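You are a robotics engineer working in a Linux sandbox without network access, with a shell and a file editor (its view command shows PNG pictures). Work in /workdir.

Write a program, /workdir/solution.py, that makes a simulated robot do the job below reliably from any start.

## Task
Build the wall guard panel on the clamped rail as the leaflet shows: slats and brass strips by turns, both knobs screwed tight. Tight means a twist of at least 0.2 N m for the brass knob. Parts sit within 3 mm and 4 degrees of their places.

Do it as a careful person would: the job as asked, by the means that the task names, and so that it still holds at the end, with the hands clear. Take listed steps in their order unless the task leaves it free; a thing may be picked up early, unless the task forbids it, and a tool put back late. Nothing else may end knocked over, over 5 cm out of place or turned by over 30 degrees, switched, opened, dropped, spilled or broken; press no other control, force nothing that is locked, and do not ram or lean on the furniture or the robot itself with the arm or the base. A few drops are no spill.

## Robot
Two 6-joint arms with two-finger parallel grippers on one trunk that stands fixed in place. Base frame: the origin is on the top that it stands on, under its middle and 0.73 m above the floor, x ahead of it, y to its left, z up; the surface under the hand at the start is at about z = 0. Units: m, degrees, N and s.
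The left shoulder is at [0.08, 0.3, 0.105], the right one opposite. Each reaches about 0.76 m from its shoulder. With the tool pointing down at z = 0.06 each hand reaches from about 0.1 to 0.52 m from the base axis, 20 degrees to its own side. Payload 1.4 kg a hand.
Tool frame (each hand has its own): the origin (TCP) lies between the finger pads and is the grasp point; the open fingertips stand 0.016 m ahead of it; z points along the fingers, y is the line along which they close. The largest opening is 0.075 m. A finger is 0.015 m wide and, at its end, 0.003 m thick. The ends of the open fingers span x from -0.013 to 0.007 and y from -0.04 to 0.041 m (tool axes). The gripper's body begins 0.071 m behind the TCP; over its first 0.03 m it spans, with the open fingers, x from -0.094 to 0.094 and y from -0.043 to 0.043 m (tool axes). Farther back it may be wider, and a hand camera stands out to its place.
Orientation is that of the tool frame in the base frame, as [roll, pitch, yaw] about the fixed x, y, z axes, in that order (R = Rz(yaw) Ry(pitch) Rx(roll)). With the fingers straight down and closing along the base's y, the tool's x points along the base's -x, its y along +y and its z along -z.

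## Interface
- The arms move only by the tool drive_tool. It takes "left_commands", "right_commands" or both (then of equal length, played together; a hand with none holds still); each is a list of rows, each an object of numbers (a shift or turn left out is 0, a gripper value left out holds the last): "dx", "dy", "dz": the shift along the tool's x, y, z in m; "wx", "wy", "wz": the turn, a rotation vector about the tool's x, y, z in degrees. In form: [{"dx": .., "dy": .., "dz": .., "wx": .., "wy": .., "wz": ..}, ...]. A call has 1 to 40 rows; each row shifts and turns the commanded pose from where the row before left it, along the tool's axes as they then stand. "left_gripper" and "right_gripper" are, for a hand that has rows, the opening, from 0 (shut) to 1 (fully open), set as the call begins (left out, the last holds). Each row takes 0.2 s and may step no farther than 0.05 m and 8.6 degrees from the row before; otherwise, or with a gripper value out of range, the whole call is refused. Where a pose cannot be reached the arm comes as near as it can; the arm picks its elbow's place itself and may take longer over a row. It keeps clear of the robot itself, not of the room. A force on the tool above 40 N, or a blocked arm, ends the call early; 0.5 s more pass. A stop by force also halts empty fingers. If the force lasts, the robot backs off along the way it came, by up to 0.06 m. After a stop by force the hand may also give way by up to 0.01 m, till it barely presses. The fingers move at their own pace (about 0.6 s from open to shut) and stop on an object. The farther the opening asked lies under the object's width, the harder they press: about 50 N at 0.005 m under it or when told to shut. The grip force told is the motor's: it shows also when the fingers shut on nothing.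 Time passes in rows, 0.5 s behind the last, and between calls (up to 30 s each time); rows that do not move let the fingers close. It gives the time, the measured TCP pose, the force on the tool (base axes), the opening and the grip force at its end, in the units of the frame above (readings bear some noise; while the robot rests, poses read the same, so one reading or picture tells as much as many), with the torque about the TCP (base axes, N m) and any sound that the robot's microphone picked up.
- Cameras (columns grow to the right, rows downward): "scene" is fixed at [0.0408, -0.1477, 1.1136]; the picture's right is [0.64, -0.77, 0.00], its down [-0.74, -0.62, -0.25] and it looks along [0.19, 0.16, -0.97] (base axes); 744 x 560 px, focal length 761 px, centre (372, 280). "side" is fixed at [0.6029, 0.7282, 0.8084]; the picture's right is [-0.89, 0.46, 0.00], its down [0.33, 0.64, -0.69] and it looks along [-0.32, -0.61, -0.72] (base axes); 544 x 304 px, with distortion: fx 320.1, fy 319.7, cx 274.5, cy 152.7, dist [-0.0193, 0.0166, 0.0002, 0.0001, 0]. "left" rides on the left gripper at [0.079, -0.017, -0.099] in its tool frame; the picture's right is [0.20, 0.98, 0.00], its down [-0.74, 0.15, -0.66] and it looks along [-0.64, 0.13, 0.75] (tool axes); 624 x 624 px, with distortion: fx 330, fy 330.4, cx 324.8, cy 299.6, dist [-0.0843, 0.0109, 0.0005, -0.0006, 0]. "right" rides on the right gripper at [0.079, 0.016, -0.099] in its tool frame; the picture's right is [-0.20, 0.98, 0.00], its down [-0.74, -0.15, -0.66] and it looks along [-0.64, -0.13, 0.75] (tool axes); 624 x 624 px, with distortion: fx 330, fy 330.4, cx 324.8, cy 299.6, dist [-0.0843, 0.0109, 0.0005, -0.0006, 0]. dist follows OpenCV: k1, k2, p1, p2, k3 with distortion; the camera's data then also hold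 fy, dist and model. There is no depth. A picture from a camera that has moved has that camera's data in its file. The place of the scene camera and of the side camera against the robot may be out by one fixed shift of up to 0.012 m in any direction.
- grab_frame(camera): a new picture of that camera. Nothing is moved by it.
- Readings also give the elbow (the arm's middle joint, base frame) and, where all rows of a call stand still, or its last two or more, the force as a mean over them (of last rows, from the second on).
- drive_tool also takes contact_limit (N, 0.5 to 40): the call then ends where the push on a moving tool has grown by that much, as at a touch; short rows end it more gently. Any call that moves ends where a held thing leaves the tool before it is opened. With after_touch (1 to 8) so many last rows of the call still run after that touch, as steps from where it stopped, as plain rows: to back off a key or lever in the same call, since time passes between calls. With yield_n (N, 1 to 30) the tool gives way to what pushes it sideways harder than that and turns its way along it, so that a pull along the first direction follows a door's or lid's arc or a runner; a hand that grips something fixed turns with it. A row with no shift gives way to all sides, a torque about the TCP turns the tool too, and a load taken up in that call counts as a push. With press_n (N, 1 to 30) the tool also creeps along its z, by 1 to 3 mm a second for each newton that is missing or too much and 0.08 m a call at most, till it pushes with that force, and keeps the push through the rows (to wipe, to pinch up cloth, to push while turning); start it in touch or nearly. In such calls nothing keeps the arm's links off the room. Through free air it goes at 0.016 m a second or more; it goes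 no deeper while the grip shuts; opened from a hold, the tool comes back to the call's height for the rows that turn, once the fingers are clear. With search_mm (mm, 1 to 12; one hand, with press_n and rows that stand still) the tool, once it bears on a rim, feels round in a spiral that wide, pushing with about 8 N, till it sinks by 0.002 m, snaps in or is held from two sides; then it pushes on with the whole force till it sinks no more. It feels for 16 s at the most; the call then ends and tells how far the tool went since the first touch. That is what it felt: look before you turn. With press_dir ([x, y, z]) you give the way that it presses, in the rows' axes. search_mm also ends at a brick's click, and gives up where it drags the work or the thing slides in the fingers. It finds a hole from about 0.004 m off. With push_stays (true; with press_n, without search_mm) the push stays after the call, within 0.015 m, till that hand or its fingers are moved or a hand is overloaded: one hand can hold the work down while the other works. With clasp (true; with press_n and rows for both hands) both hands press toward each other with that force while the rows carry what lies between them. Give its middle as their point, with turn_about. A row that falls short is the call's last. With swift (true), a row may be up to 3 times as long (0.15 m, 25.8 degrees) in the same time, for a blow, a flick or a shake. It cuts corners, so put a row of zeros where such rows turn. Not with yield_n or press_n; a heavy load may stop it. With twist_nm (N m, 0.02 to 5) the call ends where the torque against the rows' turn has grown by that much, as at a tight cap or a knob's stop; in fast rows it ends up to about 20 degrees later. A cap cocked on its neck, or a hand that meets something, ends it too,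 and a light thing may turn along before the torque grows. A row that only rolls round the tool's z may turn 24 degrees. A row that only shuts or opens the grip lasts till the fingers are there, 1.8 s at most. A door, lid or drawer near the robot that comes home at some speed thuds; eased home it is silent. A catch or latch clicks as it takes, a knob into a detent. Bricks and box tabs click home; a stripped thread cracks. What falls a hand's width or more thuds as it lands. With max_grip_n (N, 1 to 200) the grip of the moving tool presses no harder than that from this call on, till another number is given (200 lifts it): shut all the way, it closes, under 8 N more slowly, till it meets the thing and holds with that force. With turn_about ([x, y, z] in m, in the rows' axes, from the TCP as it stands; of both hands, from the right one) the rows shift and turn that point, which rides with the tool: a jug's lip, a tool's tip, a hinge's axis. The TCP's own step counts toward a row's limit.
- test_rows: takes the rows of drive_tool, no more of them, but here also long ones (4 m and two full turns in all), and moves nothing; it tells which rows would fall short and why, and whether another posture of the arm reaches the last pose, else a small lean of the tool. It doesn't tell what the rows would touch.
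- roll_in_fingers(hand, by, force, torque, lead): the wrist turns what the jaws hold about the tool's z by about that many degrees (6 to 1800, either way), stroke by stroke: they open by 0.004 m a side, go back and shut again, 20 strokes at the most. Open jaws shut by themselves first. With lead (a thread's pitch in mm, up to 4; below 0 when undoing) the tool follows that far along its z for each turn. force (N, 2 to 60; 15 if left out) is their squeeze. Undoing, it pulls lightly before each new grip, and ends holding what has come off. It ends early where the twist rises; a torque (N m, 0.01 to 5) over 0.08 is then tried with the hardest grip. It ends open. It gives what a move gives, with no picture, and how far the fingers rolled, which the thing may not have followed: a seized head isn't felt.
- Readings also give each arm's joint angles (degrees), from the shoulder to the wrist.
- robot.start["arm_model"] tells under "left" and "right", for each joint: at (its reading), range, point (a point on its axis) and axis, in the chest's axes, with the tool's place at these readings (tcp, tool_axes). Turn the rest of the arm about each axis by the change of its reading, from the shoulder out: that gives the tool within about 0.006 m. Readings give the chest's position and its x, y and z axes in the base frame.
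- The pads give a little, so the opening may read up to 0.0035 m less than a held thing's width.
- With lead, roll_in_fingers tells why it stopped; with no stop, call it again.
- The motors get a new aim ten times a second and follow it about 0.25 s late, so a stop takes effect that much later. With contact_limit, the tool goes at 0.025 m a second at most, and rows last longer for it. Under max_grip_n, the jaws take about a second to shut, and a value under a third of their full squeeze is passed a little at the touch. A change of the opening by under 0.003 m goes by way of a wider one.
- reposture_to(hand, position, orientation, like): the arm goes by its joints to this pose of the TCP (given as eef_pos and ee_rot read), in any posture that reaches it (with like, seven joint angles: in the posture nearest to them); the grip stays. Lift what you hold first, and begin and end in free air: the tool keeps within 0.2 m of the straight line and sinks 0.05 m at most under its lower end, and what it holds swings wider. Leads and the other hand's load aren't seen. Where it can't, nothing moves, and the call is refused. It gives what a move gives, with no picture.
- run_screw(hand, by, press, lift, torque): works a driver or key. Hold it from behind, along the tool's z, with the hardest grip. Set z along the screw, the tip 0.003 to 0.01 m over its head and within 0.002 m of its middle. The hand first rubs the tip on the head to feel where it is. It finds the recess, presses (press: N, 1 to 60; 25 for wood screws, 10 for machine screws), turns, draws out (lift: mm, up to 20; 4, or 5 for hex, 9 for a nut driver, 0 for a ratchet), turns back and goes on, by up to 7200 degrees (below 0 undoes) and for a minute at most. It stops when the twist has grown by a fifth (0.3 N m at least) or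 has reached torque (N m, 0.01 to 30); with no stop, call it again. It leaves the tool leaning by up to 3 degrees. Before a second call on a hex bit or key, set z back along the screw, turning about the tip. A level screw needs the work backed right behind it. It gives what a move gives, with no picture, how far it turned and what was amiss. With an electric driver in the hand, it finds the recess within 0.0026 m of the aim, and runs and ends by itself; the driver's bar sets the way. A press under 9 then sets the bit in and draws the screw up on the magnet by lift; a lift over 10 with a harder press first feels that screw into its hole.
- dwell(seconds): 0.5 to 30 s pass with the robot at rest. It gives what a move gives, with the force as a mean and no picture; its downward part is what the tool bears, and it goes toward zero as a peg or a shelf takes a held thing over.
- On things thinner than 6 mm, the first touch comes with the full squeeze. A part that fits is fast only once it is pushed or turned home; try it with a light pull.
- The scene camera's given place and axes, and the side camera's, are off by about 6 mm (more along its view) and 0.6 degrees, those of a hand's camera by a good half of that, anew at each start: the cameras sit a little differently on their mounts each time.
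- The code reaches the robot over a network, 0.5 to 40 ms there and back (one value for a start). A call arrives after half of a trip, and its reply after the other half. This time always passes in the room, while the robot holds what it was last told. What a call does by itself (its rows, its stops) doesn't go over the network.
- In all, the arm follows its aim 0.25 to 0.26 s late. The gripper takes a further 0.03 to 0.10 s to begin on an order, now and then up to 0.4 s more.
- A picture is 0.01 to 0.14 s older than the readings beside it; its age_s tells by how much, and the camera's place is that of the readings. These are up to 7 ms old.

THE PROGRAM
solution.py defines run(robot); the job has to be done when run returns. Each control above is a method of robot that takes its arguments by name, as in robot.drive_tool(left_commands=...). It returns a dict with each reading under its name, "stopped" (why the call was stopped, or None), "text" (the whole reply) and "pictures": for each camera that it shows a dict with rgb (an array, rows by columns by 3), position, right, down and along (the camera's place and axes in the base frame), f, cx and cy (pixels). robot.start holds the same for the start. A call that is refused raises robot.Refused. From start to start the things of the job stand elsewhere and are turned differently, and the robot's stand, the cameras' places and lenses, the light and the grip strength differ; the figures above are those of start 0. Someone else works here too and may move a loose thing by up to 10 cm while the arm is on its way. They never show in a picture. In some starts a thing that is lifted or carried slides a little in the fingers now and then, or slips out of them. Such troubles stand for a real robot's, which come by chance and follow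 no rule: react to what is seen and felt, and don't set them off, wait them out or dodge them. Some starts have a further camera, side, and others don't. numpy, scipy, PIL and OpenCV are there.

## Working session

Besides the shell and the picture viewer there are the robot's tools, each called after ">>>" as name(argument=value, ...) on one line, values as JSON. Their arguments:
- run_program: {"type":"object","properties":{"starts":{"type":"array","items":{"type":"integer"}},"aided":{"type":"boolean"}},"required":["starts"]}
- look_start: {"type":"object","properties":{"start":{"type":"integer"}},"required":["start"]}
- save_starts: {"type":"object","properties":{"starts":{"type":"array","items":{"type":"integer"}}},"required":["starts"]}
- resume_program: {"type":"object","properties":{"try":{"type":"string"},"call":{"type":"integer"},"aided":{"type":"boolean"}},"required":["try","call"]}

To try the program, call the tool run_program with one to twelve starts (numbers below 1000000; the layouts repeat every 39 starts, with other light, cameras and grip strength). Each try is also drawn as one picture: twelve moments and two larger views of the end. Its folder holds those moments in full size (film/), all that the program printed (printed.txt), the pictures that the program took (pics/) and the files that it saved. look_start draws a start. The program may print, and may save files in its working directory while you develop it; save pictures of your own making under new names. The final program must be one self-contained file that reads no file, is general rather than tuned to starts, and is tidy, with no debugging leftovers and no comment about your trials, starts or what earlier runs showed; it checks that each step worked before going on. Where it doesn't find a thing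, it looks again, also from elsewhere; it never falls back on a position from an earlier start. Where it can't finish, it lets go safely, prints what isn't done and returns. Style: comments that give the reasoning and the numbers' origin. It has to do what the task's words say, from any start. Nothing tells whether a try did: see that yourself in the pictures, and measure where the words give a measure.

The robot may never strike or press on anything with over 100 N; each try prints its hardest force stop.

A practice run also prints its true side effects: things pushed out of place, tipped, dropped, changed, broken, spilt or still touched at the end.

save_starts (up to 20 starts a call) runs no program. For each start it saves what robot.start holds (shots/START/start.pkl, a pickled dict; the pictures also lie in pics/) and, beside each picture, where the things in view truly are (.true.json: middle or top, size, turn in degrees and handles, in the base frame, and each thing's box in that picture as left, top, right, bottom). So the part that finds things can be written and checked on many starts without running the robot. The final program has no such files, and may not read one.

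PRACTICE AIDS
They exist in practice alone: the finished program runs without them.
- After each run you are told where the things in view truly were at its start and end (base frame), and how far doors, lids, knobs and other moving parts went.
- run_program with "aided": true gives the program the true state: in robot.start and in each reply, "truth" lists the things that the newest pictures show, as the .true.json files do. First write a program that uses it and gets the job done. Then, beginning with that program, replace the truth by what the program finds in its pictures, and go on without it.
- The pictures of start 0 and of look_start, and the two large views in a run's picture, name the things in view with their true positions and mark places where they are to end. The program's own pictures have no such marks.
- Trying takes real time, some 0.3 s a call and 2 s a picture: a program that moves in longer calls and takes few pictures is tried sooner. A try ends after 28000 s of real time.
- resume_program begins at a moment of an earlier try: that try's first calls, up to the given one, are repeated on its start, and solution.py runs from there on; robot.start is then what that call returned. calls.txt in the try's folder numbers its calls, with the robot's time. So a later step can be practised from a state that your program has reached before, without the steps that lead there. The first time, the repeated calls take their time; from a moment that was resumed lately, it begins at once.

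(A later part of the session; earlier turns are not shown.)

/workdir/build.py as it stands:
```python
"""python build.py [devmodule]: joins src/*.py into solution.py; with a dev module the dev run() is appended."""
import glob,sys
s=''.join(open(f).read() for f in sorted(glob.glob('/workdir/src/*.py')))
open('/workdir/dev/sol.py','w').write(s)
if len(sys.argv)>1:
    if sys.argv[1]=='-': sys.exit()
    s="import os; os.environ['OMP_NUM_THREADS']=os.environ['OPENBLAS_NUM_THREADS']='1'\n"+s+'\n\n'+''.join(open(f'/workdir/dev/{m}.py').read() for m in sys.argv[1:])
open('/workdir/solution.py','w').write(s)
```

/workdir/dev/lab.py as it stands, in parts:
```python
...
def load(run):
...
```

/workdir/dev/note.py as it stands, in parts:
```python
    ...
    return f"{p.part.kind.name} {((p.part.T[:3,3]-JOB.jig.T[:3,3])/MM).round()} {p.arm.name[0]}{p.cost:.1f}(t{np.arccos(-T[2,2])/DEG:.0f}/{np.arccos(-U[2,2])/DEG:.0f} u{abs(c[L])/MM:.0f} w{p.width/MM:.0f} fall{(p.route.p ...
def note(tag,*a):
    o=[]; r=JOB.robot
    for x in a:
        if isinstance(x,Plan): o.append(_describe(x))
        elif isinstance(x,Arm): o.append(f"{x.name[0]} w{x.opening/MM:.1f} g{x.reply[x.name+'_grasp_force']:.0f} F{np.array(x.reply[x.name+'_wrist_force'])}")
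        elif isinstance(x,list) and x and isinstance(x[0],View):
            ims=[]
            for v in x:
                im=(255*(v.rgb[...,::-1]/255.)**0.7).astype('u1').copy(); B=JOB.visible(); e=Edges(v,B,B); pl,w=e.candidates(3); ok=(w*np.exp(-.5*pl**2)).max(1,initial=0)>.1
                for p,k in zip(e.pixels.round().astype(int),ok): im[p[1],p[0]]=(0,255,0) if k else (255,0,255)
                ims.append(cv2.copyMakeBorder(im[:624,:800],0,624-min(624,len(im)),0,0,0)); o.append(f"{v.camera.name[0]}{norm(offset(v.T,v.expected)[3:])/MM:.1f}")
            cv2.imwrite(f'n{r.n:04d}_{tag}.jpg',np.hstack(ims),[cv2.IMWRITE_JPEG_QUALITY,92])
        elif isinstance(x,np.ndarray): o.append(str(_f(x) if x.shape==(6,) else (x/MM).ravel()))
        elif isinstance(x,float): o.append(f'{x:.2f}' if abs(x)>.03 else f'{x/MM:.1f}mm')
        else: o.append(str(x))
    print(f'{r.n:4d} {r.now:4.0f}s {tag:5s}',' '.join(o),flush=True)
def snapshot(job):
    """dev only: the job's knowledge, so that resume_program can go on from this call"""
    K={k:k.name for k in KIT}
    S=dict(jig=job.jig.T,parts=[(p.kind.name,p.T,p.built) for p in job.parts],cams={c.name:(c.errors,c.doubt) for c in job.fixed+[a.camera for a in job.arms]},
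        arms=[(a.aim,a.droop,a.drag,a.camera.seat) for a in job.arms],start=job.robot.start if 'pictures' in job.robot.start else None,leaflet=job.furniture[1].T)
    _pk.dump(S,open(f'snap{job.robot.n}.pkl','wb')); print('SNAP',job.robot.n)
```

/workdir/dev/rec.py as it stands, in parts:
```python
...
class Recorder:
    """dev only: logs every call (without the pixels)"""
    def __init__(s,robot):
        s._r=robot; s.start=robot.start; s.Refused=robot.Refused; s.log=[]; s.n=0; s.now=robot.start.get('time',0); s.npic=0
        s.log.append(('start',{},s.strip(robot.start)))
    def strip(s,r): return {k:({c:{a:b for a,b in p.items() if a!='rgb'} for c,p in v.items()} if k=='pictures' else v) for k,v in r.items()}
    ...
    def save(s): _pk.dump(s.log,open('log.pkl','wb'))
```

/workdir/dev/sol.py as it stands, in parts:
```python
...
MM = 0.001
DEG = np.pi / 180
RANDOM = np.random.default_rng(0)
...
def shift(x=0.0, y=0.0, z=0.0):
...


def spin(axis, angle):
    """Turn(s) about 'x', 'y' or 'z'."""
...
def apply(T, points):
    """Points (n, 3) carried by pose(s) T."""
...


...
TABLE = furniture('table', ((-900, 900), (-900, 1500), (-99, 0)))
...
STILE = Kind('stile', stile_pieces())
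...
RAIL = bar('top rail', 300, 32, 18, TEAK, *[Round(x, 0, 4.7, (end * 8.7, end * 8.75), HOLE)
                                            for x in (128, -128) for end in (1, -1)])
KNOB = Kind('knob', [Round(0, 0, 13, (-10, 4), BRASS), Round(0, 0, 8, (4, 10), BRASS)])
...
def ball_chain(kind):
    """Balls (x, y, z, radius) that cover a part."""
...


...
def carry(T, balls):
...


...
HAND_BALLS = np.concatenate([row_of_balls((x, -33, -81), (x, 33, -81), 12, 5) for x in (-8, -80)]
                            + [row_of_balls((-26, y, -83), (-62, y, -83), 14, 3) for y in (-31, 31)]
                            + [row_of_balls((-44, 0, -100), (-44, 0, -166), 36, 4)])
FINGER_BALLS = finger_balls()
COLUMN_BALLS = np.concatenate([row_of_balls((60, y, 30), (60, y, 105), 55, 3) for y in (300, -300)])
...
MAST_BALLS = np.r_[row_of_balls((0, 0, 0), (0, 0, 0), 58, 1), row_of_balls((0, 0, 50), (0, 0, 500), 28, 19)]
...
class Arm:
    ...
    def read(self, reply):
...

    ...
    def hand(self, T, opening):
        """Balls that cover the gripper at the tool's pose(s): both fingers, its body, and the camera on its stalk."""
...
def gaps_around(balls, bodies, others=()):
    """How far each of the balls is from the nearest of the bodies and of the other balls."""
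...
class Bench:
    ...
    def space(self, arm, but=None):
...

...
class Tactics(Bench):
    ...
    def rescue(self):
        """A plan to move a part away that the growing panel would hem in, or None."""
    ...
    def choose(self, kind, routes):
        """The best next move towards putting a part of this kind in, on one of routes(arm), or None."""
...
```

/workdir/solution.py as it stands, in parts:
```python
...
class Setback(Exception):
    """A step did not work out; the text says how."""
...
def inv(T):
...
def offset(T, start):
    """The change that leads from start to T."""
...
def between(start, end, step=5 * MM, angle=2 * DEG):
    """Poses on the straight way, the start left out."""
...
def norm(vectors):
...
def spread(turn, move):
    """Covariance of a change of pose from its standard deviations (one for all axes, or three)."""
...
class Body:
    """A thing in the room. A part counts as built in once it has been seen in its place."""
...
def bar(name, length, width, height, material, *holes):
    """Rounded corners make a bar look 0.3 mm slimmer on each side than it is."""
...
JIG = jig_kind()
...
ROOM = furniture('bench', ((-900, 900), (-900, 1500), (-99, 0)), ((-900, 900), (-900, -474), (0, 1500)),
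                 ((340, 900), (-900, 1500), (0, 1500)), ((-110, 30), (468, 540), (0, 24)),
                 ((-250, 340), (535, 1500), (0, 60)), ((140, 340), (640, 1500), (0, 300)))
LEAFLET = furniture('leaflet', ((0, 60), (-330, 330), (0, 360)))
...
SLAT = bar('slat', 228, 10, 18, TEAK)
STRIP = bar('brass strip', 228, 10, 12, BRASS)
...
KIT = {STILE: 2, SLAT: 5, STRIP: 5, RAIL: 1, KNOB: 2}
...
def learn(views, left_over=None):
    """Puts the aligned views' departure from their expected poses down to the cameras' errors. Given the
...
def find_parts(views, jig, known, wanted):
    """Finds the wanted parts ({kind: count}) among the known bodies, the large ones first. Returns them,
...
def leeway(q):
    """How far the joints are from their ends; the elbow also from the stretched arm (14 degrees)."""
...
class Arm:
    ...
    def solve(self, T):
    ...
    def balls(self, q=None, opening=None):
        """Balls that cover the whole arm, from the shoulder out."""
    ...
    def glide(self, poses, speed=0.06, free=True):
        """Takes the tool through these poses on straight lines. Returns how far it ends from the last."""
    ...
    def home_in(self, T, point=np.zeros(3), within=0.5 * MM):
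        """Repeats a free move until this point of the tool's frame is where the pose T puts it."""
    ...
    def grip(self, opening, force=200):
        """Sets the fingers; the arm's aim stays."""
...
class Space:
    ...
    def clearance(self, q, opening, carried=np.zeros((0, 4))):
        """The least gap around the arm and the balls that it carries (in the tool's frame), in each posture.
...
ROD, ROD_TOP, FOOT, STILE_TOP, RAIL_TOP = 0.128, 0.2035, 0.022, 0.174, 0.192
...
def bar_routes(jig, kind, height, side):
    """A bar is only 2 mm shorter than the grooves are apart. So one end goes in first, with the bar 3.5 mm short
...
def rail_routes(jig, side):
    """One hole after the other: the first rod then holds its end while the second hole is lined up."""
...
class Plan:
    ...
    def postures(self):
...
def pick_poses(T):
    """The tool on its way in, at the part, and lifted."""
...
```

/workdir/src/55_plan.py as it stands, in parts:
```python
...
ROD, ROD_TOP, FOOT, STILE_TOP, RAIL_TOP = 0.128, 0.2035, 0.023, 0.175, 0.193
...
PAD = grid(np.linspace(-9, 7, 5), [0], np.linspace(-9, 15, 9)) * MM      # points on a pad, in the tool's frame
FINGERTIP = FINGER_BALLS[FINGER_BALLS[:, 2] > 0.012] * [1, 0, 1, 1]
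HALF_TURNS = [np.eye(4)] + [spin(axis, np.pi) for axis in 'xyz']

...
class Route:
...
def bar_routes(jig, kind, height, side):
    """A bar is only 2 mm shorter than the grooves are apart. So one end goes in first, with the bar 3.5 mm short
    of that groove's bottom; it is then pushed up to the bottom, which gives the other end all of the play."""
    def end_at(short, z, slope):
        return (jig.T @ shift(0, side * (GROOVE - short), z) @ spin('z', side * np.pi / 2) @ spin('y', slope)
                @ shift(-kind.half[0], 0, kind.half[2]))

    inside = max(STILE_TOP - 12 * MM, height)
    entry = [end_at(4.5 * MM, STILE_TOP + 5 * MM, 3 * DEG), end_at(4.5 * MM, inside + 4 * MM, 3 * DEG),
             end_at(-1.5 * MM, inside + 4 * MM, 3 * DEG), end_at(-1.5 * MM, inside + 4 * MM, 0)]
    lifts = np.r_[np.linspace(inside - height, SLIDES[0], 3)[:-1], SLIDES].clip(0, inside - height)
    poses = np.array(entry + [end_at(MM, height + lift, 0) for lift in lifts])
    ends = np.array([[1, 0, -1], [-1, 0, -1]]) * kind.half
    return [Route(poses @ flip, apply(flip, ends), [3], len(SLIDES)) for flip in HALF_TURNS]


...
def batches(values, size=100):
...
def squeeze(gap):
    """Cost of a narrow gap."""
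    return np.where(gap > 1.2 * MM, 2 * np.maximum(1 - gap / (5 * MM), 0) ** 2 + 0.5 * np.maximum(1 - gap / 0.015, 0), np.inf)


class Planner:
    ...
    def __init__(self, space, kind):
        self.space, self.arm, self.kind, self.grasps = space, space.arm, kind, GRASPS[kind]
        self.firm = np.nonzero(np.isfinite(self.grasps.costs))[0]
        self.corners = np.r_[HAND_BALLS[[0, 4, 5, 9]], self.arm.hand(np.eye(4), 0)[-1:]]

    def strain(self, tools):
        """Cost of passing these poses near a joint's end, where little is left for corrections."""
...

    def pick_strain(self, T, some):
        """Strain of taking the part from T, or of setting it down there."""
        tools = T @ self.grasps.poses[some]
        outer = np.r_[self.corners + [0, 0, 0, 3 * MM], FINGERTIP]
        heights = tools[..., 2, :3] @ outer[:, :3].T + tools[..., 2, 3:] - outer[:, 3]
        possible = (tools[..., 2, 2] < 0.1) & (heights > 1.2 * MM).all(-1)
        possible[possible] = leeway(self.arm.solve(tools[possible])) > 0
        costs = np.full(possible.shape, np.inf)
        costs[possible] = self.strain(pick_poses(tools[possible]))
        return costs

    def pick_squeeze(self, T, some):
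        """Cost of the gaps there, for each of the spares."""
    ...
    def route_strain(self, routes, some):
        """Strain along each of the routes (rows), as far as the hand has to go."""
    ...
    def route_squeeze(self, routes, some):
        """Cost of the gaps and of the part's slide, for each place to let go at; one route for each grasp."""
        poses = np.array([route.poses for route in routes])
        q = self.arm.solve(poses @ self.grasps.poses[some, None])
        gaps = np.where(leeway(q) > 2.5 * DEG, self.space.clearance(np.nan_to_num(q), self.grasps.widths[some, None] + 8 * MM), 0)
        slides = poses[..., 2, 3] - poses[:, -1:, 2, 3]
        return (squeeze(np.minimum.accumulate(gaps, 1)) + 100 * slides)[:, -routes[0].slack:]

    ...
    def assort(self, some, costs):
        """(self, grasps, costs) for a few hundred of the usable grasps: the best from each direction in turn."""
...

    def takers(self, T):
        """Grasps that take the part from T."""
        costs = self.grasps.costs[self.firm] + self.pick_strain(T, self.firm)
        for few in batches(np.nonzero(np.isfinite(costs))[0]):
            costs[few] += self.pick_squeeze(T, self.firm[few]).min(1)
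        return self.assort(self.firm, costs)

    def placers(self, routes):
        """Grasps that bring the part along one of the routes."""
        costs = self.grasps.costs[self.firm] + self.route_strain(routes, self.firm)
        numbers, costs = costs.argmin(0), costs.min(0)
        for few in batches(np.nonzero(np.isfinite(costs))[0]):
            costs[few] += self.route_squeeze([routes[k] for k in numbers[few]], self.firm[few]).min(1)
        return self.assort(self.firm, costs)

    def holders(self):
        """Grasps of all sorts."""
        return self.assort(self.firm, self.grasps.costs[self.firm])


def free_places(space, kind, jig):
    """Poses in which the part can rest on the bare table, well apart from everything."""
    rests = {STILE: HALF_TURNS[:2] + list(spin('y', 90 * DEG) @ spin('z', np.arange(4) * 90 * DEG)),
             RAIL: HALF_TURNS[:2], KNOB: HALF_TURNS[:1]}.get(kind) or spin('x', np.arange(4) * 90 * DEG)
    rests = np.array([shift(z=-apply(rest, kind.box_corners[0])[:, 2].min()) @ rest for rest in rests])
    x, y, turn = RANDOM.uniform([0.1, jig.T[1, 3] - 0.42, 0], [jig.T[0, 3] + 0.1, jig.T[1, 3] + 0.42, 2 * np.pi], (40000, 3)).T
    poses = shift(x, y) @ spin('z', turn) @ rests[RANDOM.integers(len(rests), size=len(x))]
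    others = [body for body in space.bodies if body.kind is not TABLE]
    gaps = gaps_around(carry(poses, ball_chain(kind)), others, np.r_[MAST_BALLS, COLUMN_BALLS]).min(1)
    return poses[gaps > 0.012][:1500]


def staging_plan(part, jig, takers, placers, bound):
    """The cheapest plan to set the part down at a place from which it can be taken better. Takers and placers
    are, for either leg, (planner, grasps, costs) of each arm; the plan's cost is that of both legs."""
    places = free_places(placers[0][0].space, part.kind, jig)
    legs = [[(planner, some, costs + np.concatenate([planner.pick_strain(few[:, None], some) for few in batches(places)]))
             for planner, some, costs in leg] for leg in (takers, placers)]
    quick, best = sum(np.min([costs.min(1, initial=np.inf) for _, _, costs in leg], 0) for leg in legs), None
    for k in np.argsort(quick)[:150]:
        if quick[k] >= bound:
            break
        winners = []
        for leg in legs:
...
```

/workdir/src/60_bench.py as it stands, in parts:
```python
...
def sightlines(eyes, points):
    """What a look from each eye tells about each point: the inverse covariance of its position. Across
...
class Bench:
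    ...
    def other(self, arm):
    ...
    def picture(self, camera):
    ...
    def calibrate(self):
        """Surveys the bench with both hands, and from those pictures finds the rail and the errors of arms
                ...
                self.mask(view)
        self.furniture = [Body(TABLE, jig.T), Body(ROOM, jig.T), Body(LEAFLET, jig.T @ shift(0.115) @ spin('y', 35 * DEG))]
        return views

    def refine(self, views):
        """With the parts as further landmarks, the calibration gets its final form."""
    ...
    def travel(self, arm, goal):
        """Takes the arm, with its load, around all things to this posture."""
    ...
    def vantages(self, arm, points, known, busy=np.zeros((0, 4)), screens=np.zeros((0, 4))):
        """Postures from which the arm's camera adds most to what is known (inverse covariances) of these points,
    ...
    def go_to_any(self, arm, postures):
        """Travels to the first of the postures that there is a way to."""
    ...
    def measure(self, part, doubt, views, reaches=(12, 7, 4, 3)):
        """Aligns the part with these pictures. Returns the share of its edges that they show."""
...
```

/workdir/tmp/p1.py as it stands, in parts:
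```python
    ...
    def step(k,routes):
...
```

```bash
cd /workdir && python - <<'EOF'
p='src/55_plan.py'; s=open(p).read()
s=s.replace('''FINGERTIP = FINGER_BALLS[FINGER_BALLS[:, 2] > 0.012] * [1, 0, 1, 1]
''','')
s=s.replace('''        outer = np.r_[self.corners + [0, 0, 0, 3 * MM], FINGERTIP]
        heights = tools[..., 2, :3] @ outer[:, :3].T + tools[..., 2, 3:] - outer[:, 3]
        possible = (tools[..., 2, 2] < 0.1) & (heights > 1.2 * MM).all(-1)
''','''        possible = self.above_table(tools)
''')
s=s.replace('''    def pick_strain(self, T, some):''','''    def above_table(self, tools):
        """Whether the hand comes from above or from the side, and keeps off the table."""
        outer = np.r_[self.corners + [0, 0, 0, 3 * MM], FINGER_BALLS[FINGER_BALLS[:, 2] > 0] * [1, 0, 1, 1]]
        heights = tools[..., 2, :3] @ outer[:, :3].T + tools[..., 2, 3:] - outer[:, 3]
        return (tools[..., 2, 2] < 0.1) & (heights > NARROWEST).all(-1)

    def pick_strain(self, T, some):''')
s=s.replace("np.where(gap > 1.2 * MM, 2","np.where(gap > NARROWEST, 2")
s=s.replace("HALF_TURNS = [np.eye(4)]","NARROWEST = 1.2 * MM                    # gaps for the fingers; the arms hit their aim to about 0.7 mm\nHALF_TURNS = [np.eye(4)]")
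s=s.replace('''        self.corners = np.r_[HAND_BALLS[[0, 4, 5, 9]], self.arm.hand(np.eye(4), 0)[-1:]]
''','''        self.corners = np.r_[HAND_BALLS[[0, 4, 5, 9]], self.arm.hand(np.eye(4), 0)[-1:]]
        self.on_table = self.firm[self.above_table(rests(kind)[:, None] @ self.grasps.poses[self.firm]).any(0)]
''')
i=s.index('    def takers(self'); j=s.index('def staging_plan')
s=s[:i]+'''    def takers(self, T):
        """Grasps that take the part from T and can set it down on the table."""
        some = self.on_table
        costs = self.grasps.costs[some] + self.pick_strain(T, some)
        for few in batches(np.nonzero(np.isfinite(costs))[0]):
            costs[few] += self.pick_squeeze(T, some[few]).min(1)
        return self.assort(some, costs)

    def placers(self, routes):
        """Grasps that can take the part from the table, and bring it along one of the routes."""
        some = self.on_table
        costs = self.grasps.costs[some] + self.route_strain(routes, some)
        numbers, costs = costs.argmin(0), costs.min(0)
        for few in batches(np.nonzero(np.isfinite(costs))[0]):
            costs[few] += self.route_squeeze([routes[k] for k in numbers[few]], some[few]).min(1)
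        return self.assort(some, costs)

    def holders(self):
        """Grasps that can take the part from the table."""
        return self.assort(self.on_table, self.grasps.costs[self.on_table])


def rests(kind):
    """The ways in which the kind can rest on the table."""
    turns = {STILE: HALF_TURNS[:2] + list(spin('y', 90 * DEG) @ spin('z', np.arange(4) * 90 * DEG)),
             RAIL: HALF_TURNS[:2], KNOB: HALF_TURNS[:1]}.get(kind) or spin('x', np.arange(4) * 90 * DEG)
    return np.array([shift(z=-apply(turn, kind.box_corners[0])[:, 2].min()) @ turn for turn in turns])


def free_places(space, kind, jig):
    """Poses in which the part can rest on the bare table, well apart from everything."""
    x, y, turn = RANDOM.uniform([0.1, jig.T[1, 3] - 0.42, 0], [jig.T[0, 3] + 0.1, jig.T[1, 3] + 0.42, 2 * np.pi], (40000, 3)).T
    poses = shift(x, y) @ spin('z', turn) @ RANDOM.choice(rests(kind), len(x))
    others = [body for body in space.bodies if body.kind is not TABLE]
    gaps = gaps_around(carry(poses, ball_chain(kind)), others, np.r_[MAST_BALLS, COLUMN_BALLS]).min(1)
    return poses[gaps > 0.012][:1500]


'''+s[j:]
s=s.replace("self.grasps.widths[some, None] + 8 * MM), 0)","self.grasps.widths[some, None] + 3 * MM), 0)")
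s=s.replace('''    inside = max(STILE_TOP - 12 * MM, height)
    entry = [end_at(4.5 * MM, STILE_TOP + 5 * MM, 3 * DEG), end_at(4.5 * MM, inside + 4 * MM, 3 * DEG),
             end_at(-1.5 * MM, inside + 4 * MM, 3 * DEG), end_at(-1.5 * MM, inside + 4 * MM, 0)]
''','''    inside = max(STILE_TOP - 8 * MM, height + 8 * MM)       # in the flare, with room for a finger below the bar
    entry = [end_at(4.5 * MM, STILE_TOP + 5 * MM, 3 * DEG), end_at(4.5 * MM, inside, 3 * DEG),
             end_at(-1.5 * MM, inside, 3 * DEG), end_at(-1.5 * MM, inside, 0)]
''')
open(p,'w').write(s)
EOF
python build.py - && (timeout 560 python tmp/p1.py 17 > tmp/o1.txt 2>&1 & timeout 560 python tmp/p1.py 27 21 > tmp/o2.txt 2>&1; wait); cat tmp/o1.txt tmp/o2.txt
```

```text
17 [0.425, -0.065] l1.0(t66/66 u2 w36) {stiler1.9(t60/60 u2 w28)} r1.0(t66/66 u2 w36) 
    {slatl5.4(t0/0 u0 w10)} r3.5(t42/42 u62 w10) r5.3(t36/36 u54 w10 fall3) {slatl5.4(t0/0 u0 w10)} r3.5(t42/42 u62 w10) r5.3(t36/36 u54 w10 fall3) l5.8(t36/36 u47 w10 fall32) r5.3(t36/36 u54 w10 fall3) l3.5(t36/36 u50 w10) r4.3(t36/36 u17 w10 fall6) l2.4(t42/42 u23 w10 fall3) r6.8(t24/90 u37 w12 fall8) 
    r3.8(t36/36 u31 w32) r3.4(t30/30 u1 w26) l3.6(t36/36 u1 w26) t76
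27 [0.425, 0.035] l1.0(t60/60 u2 w36) r1.0(t60/60 u6 w28) 
    l2.8(t48/48 u63 w10 fall3) {brass stripr9.8(t0/0 u0 w10)} l7.3(t36/36 u58 w10 fall3) l2.8(t48/48 u63 w10 fall3) r8.7(t36/36 u52 w10 fall40) l3.5(t42/42 u62 w10) r5.8(t36/36 u47 w10 fall13) l3.5(t36/36 u50 w10) r5.3(t36/36 u27 w10 fall3) l4.2(t0/90 u0 w18 fall9) {brass stripr6.9(t0/0 u0 w10)} l4.2(t24/24 u2 w10) 
    l3.5(t42/42 u11 w32) l3.0(t30/30 u1 w26) r3.5(t36/36 u1 w26) t54
21 [0.425, 0.035] l1.0(t60/60 u2 w36) l1.3(t1/84 u14 w36) 
    l2.9(t42/42 u63 w10 fall3) {brass stripr9.7(t0/0 u0 w10)} l7.3(t36/36 u58 w10 fall3) l3.4(t42/42 u57 w10) r9.0(t36/36 u46 w10 fall48) l3.4(t42/42 u57 w10) r5.8(t36/36 u47 w10 fall13) l2.8(t36/36 u47 w10 fall3) r4.0(t36/36 u27 w10 fall3) l2.8(t36/36 u10 w10) r5.0(t36/36 u12 w10 fall3) 
    l3.5(t42/42 u11 w32) l3.3(t30/30 u1 w26) --[knob ] t59
```

```bash
cd /workdir
cat > src/70_job.py <<'EOF'


# ------------------------------------------------------------------------------- handling a part

class Hands(Tactics):
    """Carries out a plan."""

    def post_observer(self, plan):
        """Puts the idle arm where it is out of the way and sees the part as it goes in."""
        arm, route = plan.arm, plan.route
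        points = apply(route.poses[0], route.marks)
        hover = arm.solve(route.poses[0] @ plan.grasp)
        eye = (arm.tool(hover) @ arm.camera.seat)[:3, 3]
        known = np.diag(np.array([4, 4, 1.5]) ** -2.0) / MM ** 2 + 0.1 * sightlines(eye, points)
        busy = np.concatenate([arm.balls(plan.postures(), plan.opening)[:, ::2].reshape(-1, 4),
                               carry(np.r_[route.poses, [plan.part.T]], ball_chain(plan.part.kind)).reshape(-1, 4)])
        observer = self.other(arm)
        self.go_to_any(observer, self.vantages(observer, points, known, busy, arm.balls(hover, plan.width)))

    def take(self, plan):
        """Checks from just above that the part is still there, then takes and lifts it."""
        arm, part = plan.arm, plan.part
        arm.grip(plan.opening)
        self.travel(arm, plan.postures()[0])
        before = part.T
        views = [self.picture(arm.camera)]
        share = self.measure(part, spread([0.3 * DEG, 0.3 * DEG, 1.5 * DEG], [2 * MM, 2 * MM, 0.5 * MM]), views, (8, 5, 3))
        note('take', plan, share, offset(part.T, before), views)
        if share < 0.5:
            raise Setback(f'the {part.kind.name} is not where it was')
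        learn(views)
        poses = pick_poses(part.T @ plan.grasp)
        arm.glide(poses[:2])
        arm.home_in(poses[2], within=MM)
        arm.grip(0)
        note('grip', arm)
        arm.load, arm.hold = part, inv(arm.tool()) @ part.T
        arm.glide(poses[3:])

    def measure_load(self, arm):
        """Finds how the part sits in the fingers, from the hand's own camera and the others."""
        views = [self.picture(camera) for camera in (arm.camera, self.other(arm).camera, self.fixed[0])]
        part, tool = arm.load, arm.tool()
        part.T = before = tool @ arm.hold
        # Between the pads it can slide, and turn about the line of closing, far more than anything else.
        to_part = linalg.block_diag(tool[:3, :3], tool[:3, :3])
        to_part[3:, :3] = np.cross(tool[:3, :3].T, part.T[:3, 3] - tool[:3, 3]).T
        doubt = to_part @ spread(np.array([1, 4, 1]) * DEG, np.array([4, 1.5, 4]) * MM) @ to_part.T
        share = self.measure(part, doubt, views)
        note('load', arm, share, offset(part.T, before), views)
        if share < 0.5:
            raise Setback(f'the {part.kind.name} is not seen in the fingers')
        arm.hold = inv(tool) @ part.T

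    def miss(self, arm, T, marks):
        """How far each mark of the held part is from where the pose T puts it."""
        return apply(arm.tool() @ arm.hold, marks) - apply(T, marks)

    def line_up(self, arm, T, marks, within):
        """Measures and corrects until the marks of the held part are where the pose T puts them."""
        for _ in range(4):
            self.measure_load(arm)
            miss = norm(self.miss(arm, T, marks)).max()
            arm.home_in(T @ inv(arm.hold), apply(arm.hold, marks)[0])
            note('lined', self.miss(arm, T, marks), miss)
            if miss < within:
                return

    def enter(self, arm, route):
        """Brings the marks into their holes. The wrist is soft, so one that misses just stays up on the rim."""
        start = 0
        for number, gate in enumerate(route.gates):
            marks = route.marks[number:]
            for _ in range(6):
                self.line_up(arm, route.poses[start], marks, 2.5 * MM)
                for T in route.poses[start + 1:gate + 1]:
                    note('entry', arm.glide([T @ inv(arm.hold)], 0.02, free=False), arm)
                self.measure_load(arm)
                miss = self.miss(arm, route.poses[gate], marks[:1] if gate != route.gates[-1] else marks)
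                note('in', miss)
                if np.abs(miss).max() < 4 * MM:
                    break
                arm.glide([route.poses[start] @ inv(arm.hold)], 0.03, free=False)
            else:
                raise Setback(f'the {arm.load.kind.name} does not go in')
            start = gate

    def lower(self, arm, plan):
        """Takes the part down its guides in short moves, each of which first lets the last one's strain out."""
        route = plan.route
        if arm.load.kind is STILE:
            arm.grip(0, 7)      # held lightly, it can swivel in the fingers instead of wedging on the rod
        end = route.poses[plan.last] @ inv(arm.hold)
        for _ in range(14):
            lag = arm.glide([shift(z=max(0, arm.tool()[2, 3] - end[2, 3] - 0.03)) @ end], 0.04, free=False)
            note('down', lag, arm)
            if arm.tool()[2, 3] < end[2, 3] + 2 * MM:
                break

    def let_go(self, arm, width):
        """Opens the fingers as far as there is room, and draws the hand away, straight back or straight up."""
        tool, space = arm.tool(), self.space(arm)
        openings = width + np.array([10, 7, 3.5]) * MM
        arm.grip(openings[np.argmax(np.minimum(space.clearance(np.tile(arm.q, (3, 1)), openings), MM))])
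        arm.load = None
        ends = [tool @ shift(z=-0.05), shift(z=max(0.04, 0.195 - tool[2, 3])) @ tool, shift(z=0.03) @ tool]
        ways = [arm.solve(between(tool, end)) for end in ends]
        gaps = [self.space(arm).clearance(way, arm.opening) if leeway(way).min() > 0 else -np.ones(1) for way in ways]
        arm.glide([ends[np.argmax([2 * gap.min() + gap[-1] for gap in gaps])]], 0.06)

    def put(self, plan):
        arm, part, route = plan.arm, plan.part, plan.route
        self.travel(arm, arm.solve(route.poses[0] @ inv(arm.hold)))
        if route.builds:
            self.enter(arm, route)
            self.lower(arm, plan)
        else:
            self.line_up(arm, route.poses[0], route.marks, 0.01)
            arm.home_in(route.poses[1] @ inv(arm.hold), within=1.5 * MM)
            note('set', arm.glide([route.poses[2] @ inv(arm.hold)], 0.02, free=False), arm)
        part.T = route.poses[-1]
        self.let_go(arm, plan.width)
        views = [self.picture(camera) for camera in (arm.camera, self.other(arm).camera)]
        share = self.measure(part, part.doubt(2 * MM, 2 * MM), views)
        note('seat', arm, share, offset(part.T, route.poses[-1]), views)
        part.built, part.staged = route.builds, True

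    def carry_out(self, plan):
        self.post_observer(plan)
        self.take(plan)
        self.put(plan)


# -------------------------------------------------------------------------------------- the job

class Job(Hands):
    """The steps of the leaflet."""

    def built(self, *kinds):
        return [part for part in self.parts if part.built and part.kind in kinds]

    def next_step(self):
        """The kind of part that is due, and routes(arm), its ways in; None when the panel is finished."""
        def on_free_rods(kind, routes):
            taken = [np.sign((inv(self.jig.T) @ part.T)[1, 3]) for part in self.built(kind)]
            return kind, lambda arm: [route for side in (1, -1) if side not in taken for route in routes(self.jig, side)]

        bars = self.built(SLAT, STRIP)
        if len(self.built(STILE)) < KIT[STILE]:
            return on_free_rods(STILE, stile_routes)
        if len(bars) < KIT[SLAT] + KIT[STRIP]:
            kind, height = (SLAT, STRIP)[len(bars) % 2], FOOT + sum(2 * bar.kind.half[2] for bar in bars)
            return kind, lambda arm: bar_routes(self.jig, kind, height, arm.side)
        if not self.built(RAIL):
            return RAIL, lambda arm: rail_routes(self.jig, arm.side)
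        if len(self.built(KNOB)) < KIT[KNOB]:
            return on_free_rods(KNOB, knob_routes)
        return None

    def advance(self, kind, routes):
        plan = (None if self.built(SLAT) else self.rescue()) or self.choose(kind, routes)
        if plan is None:
            raise Setback(f'there is no way to put a {kind.name} in')
        self.carry_out(plan)
EOF
python - <<'EOF'
p='/workdir/dev/note.py'; s=open(p).read()
s=s[:s.index('def snapshot')]+'''def snapshot(job):
    """dev only: the job's knowledge, so that resume_program can go on from this call"""
    S=dict(jig=job.jig.T,parts=[(p.kind.name,p.T,p.built,p.staged) for p in job.parts],cams={c.name:(c.errors,c.doubt) for c in job.fixed+[a.camera for a in job.arms]},
        arms=[(a.aim,a.droop,a.drag,a.camera.seat) for a in job.arms],start=job.robot.first,n=job.robot.n)
    _pk.dump(S,open(f'snap{job.robot.n}.pkl','wb')); print('SNAP',job.robot.n)
def restore(robot,path):
    global JOB
    S=_pk.load(open(path,'rb')); now=robot.start; robot.start=robot.first=S['start']; robot.n=S['n']
    JOB=job=Job(robot); K={k.name:k for k in KIT}
    job.jig=Body(JIG,S['jig']); job.furnish()
    for n,T,b,st in S['parts']: p=Body(K[n],T); p.built,p.staged=b,st; job.parts.append(p)
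    for c in job.fixed+[a.camera for a in job.arms]: c.errors,c.doubt=S['cams'][c.name]
    for a,(aim,droop,drag,seat) in zip(job.arms,S['arms']): a.aim,a.droop,a.drag,a.camera.seat=aim,droop,drag,seat; a.read(robot.dwell(seconds=.5))
    return job
'''
s=s.replace("def note(tag,*a):\n","def note(tag,*a):\n    if JOB is None: return\n")
open(p,'w').write(s)
p='/workdir/dev/rec.py'; s=open(p).read()
s=s.replace("s.start=robot.start;","s.start=s.first=robot.start;")
open(p,'w').write(s)
p='/workdir/src/60_bench.py'; s=open(p).read()
s=s.replace('''        self.furniture = [Body(TABLE, jig.T), Body(ROOM, jig.T), Body(LEAFLET, jig.T @ shift(0.115) @ spin('y', 35 * DEG))]
        return views
''','''        self.furnish()
        return views

    def furnish(self):
        """The leaflet leans back from a line 115 mm behind the rail."""
        T = self.jig.T
        self.furniture = [Body(TABLE, T), Body(ROOM, T), Body(LEAFLET, T @ shift(0.115) @ spin('y', 35 * DEG))]
''')
open(p,'w').write(s)
EOF
cat > dev/x2.py <<'EOF'
def run(robot):
    global JOB
    import sys
    sys.stdout=_Tee()
    robot=Recorder(robot); JOB=job=Job(robot)
    try:
        views=job.calibrate(); job.parts,_=find_parts(views,job.jig,[job.jig],KIT); job.refine(views); del views
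        note('found',len(job.parts),_tm.process_time()); snapshot(job)
        while (step:=job.next_step()) and step[0] is not KNOB:
            job.advance(*step); snapshot(job); robot.save()
    except Setback as e: print('SETBACK',e)
    finally: robot.save(); print('END',robot.n,robot.now,robot.npic,_tm.process_time()); sys.stdout=sys.__stdout__ if not hasattr(sys.stdout,'out') else sys.stdout.out
EOF
cat >> dev/note.py <<'EOF'
class _Tee:
    """dev only: everything goes to notes.txt, only lines in capitals or of the program itself to the reply"""
    def __init__(s):
        import sys
        s.out=sys.stdout; s.f=open('notes.txt','w'); s.buf=''
    def write(s,t):
        s.f.write(t); s.f.flush(); s.buf+=t
        while '\n' in s.buf:
            l,s.buf=s.buf.split('\n',1)
            if not (l[:4].strip().isdigit() or l.startswith('SNAP') or 'SOUND' in l): s.out.write(l[:200]+'\n')
    def flush(s): s.out.flush()
EOF
python build.py rec note x2 && python -c "import ast;ast.parse(open('solution.py').read())"
```

```text
(no output)
```

>>> run_program(starts=[19,24,36])

```text
start 19: the program ran to its end; ended at 763 s after 424 calls; force stops 0; side effects: panel strip2 is still touched; picture: runs/012_start19/film.png
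truly, at the start (base frame, m): grooved stile middle [0.422, -0.147, 0.076], turned 91.0 degrees; grooved stile middle [0.405, -0.041, 0.076], turned -60.0 degrees; teak slat middle [0.297, 0.36, 0.009], turned 8.0 degrees; brass strip middle [0.256, -0.157, 0.006], turned 89.0 degrees; teak slat middle [0.305, 0.252, 0.015], turned 0.0 degrees; brass strip middle [0.305, -0.308, 0.012], turned 0.0 degrees; teak slat middle [0.305, 0.215, 0.015], turned 0.0 degrees; brass strip middle [0.305, -0.345, 0.012], turned 0.0 degrees; teak slat middle [0.305, 0.178, 0.015], turned 0.0 degrees; brass strip middle [0.305, -0.382, 0.012], turned 0.0 degrees; teak slat middle [0.311, 0.109, 0.009], turned -1.0 degrees; brass strip middle [0.367, -0.44, 0.006], turned -4.0 degrees; top rail middle [0.084, -0.049, 0.009], turned -89.0 degrees; brass knob middle [0.186, 0.02, 0.014], turned 127.0 degrees; brass knob middle [0.186, -0.068, 0.014], turned -16.0 degrees; plate nut middle [0.325, 0.415, 0.01], turned 90.0 degrees
truly, at the end (base frame, m): grooved stile middle [0.325, -0.19, 0.1], turned 90.0 degrees; grooved stile middle [0.325, 0.06, 0.1], turned -90.0 degrees; teak slat middle [0.297, 0.36, 0.009], turned 8.0 degrees; brass strip middle [0.256, -0.157, 0.006], turned 89.0 degrees; teak slat middle [0.305, 0.252, 0.015], turned 0.0 degrees; brass strip middle [0.305, -0.308, 0.012], turned 0.0 degrees; teak slat middle [0.325, -0.064, 0.033], turned -90.0 degrees; brass strip middle [0.307, -0.344, 0.055], turned 0.0 degrees; teak slat middle [0.325, -0.064, 0.063], turned -90.0 degrees; brass strip middle [0.325, -0.065, 0.048], turned 90.0 degrees; teak slat middle [0.311, 0.109, 0.009], turned -1.0 degrees; brass strip middle [0.367, -0.44, 0.006], turned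 -4.0 degrees; top rail middle [0.084, -0.049, 0.009], turned -89.0 degrees; brass knob middle [0.186, 0.02, 0.014], turned 127.0 degrees; brass knob middle [0.186, -0.068, 0.014], turned -16.0 degrees; leaflet middle [0.555, -0.026, 0.133], turned -88.0 degrees
SETBACK the right arm finds no free way
END 424 763.3 130 81.318108723

start 24: the program ran to its end; ended at 660 s after 302 calls; force stops 0; side effects: none; picture: runs/012_start24/film.png
truly, at the start (base frame, m): grooved stile middle [0.053, 0.075, 0.076], turned 56.0 degrees; grooved stile middle [0.395, 0.04, 0.076], turned -18.0 degrees; teak slat middle [0.392, 0.422, 0.009], turned -5.0 degrees; brass strip middle [0.305, -0.171, 0.012], turned 0.0 degrees; teak slat middle [0.314, 0.36, 0.015], turned -7.0 degrees; brass strip middle [0.305, -0.208, 0.012], turned 0.0 degrees; teak slat middle [0.305, 0.315, 0.015], turned 0.0 degrees; brass strip middle [0.305, -0.245, 0.012], turned 0.0 degrees; teak slat middle [0.302, 0.279, 0.015], turned 0.0 degrees; brass strip middle [0.305, -0.283, 0.012], turned 0.0 degrees; teak slat middle [0.324, 0.203, 0.005], turned -5.0 degrees; brass strip middle [0.281, -0.366, 0.006], turned 163.0 degrees; top rail middle [0.144, -0.019, 0.009], turned -88.0 degrees; brass knob middle [0.271, 0.081, 0.01], turned 10.0 degrees; brass knob middle [0.26, -0.072, 0.01], turned -7.0 degrees; plate nut middle [0.325, 0.515, 0.01], turned 90.0 degrees
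truly, at the end (base frame, m): grooved stile middle [0.325, 0.16, 0.1], turned -90.0 degrees; grooved stile middle [0.325, -0.09, 0.1], turned 90.0 degrees; teak slat middle [0.392, 0.422, 0.009], turned -5.0 degrees; brass strip middle [0.305, -0.171, 0.012], turned 0.0 degrees; teak slat middle [0.314, 0.36, 0.015], turned -7.0 degrees; brass strip middle [0.305, -0.208, 0.012], turned 0.0 degrees; teak slat middle [0.335, 0.312, 0.015], turned 0.0 degrees; brass strip middle [0.305, -0.245, 0.012], turned 0.0 degrees; teak slat middle [0.325, 0.036, 0.033], turned -90.0 degrees; brass strip middle [0.385, 0.059, 0.006], turned 85.0 degrees; teak slat middle [0.158, 0.448, 0.005], turned 10.0 degrees; brass strip middle [0.281, -0.366, 0.006], turned 163.0 degrees; top rail middle [0.143, -0.019, 0.009], turned -88.0 degrees; brass knob middle [0.271, 0.081, 0.01], turned 10.0 degrees; brass knob middle [0.26, -0.072, 0.01], turned -7.0 degrees; plate nut middle [0.325, 0.515, 0.01], turned 90.0 degrees
   STOP 302 stopped in row 7 (left hand): the held thing left the tool; the commanded pose is now the measured one
SETBACK the left arm was stopped: stopped in row 7 (left hand): the held thing left the tool; the commanded pose is now the measured one
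END 302 659.6 82 76.820393289

start 36: the program ran to its end; ended at 761 s after 365 calls; force stops 0; side effects: panel slat2 is still touched; picture: runs/012_start36/film.png
truly, at the start (base frame, m): grooved stile middle [0.114, -0.14, 0.076], turned 25.0 degrees; grooved stile middle [0.175, -0.211, 0.076], turned 133.0 degrees; teak slat middle [0.365, 0.417, 0.009], turned 1.0 degrees; brass strip middle [0.355, -0.171, 0.012], turned 0.0 degrees; teak slat middle [0.355, 0.352, 0.015], turned 0.0 degrees; brass strip middle [0.355, -0.208, 0.012], turned 0.0 degrees; teak slat middle [0.355, 0.315, 0.015], turned 0.0 degrees; brass strip middle [0.355, -0.245, 0.012], turned 0.0 degrees; teak slat middle [0.355, 0.278, 0.015], turned 0.0 degrees; brass strip middle [0.355, -0.282, 0.012], turned 0.0 degrees; teak slat middle [0.355, 0.241, 0.015], turned 0.0 degrees; brass strip middle [0.417, -0.372, 0.006], turned -162.0 degrees; top rail middle [0.194, 0.032, 0.009], turned 90.0 degrees; brass knob middle [0.307, 0.013, 0.01], turned -162.0 degrees; brass knob middle [0.443, 0.022, 0.01], turned 136.0 degrees; plate nut middle [0.375, 0.515, 0.01], turned 90.0 degrees
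truly, at the end (base frame, m): grooved stile middle [0.376, -0.09, 0.1], turned 90.0 degrees; grooved stile middle [0.375, 0.16, 0.1], turned -90.0 degrees; teak slat middle [0.365, 0.417, 0.009], turned 1.0 degrees; brass strip middle [0.355, -0.171, 0.012], turned 0.0 degrees; teak slat middle [0.355, 0.352, 0.015], turned 0.0 degrees; brass strip middle [0.355, -0.208, 0.012], turned 0.0 degrees; teak slat middle [0.378, 0.032, 0.191], turned -92.0 degrees; brass strip middle [0.355, -0.245, 0.012], turned 0.0 degrees; teak slat middle [0.355, 0.278, 0.015], turned 0.0 degrees; brass strip middle [0.375, 0.035, 0.174], turned 90.0 degrees; teak slat middle [0.375, 0.035, 0.033], turned -90.0 degrees; brass strip middle [0.417, -0.372, 0.006], turned -162.0 degrees; top rail middle [0.194, 0.032, 0.009], turned 90.0 degrees; brass knob middle [0.307, 0.013, 0.01], turned -162.0 degrees; brass knob middle [0.278, 0.196, 0.01], turned 163.0 degrees; leaflet middle [0.602, -0.066, 0.133], turned -89.0 degrees
   ! left hand out of reach, approached as far as the arm can row 1 (row 1: the arm can't take that pose from this posture; short by 0.0 m and 4.0 degrees)
SETBACK the slat is not seen in the fingers
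END 365 760.9 106 82.467679369
```

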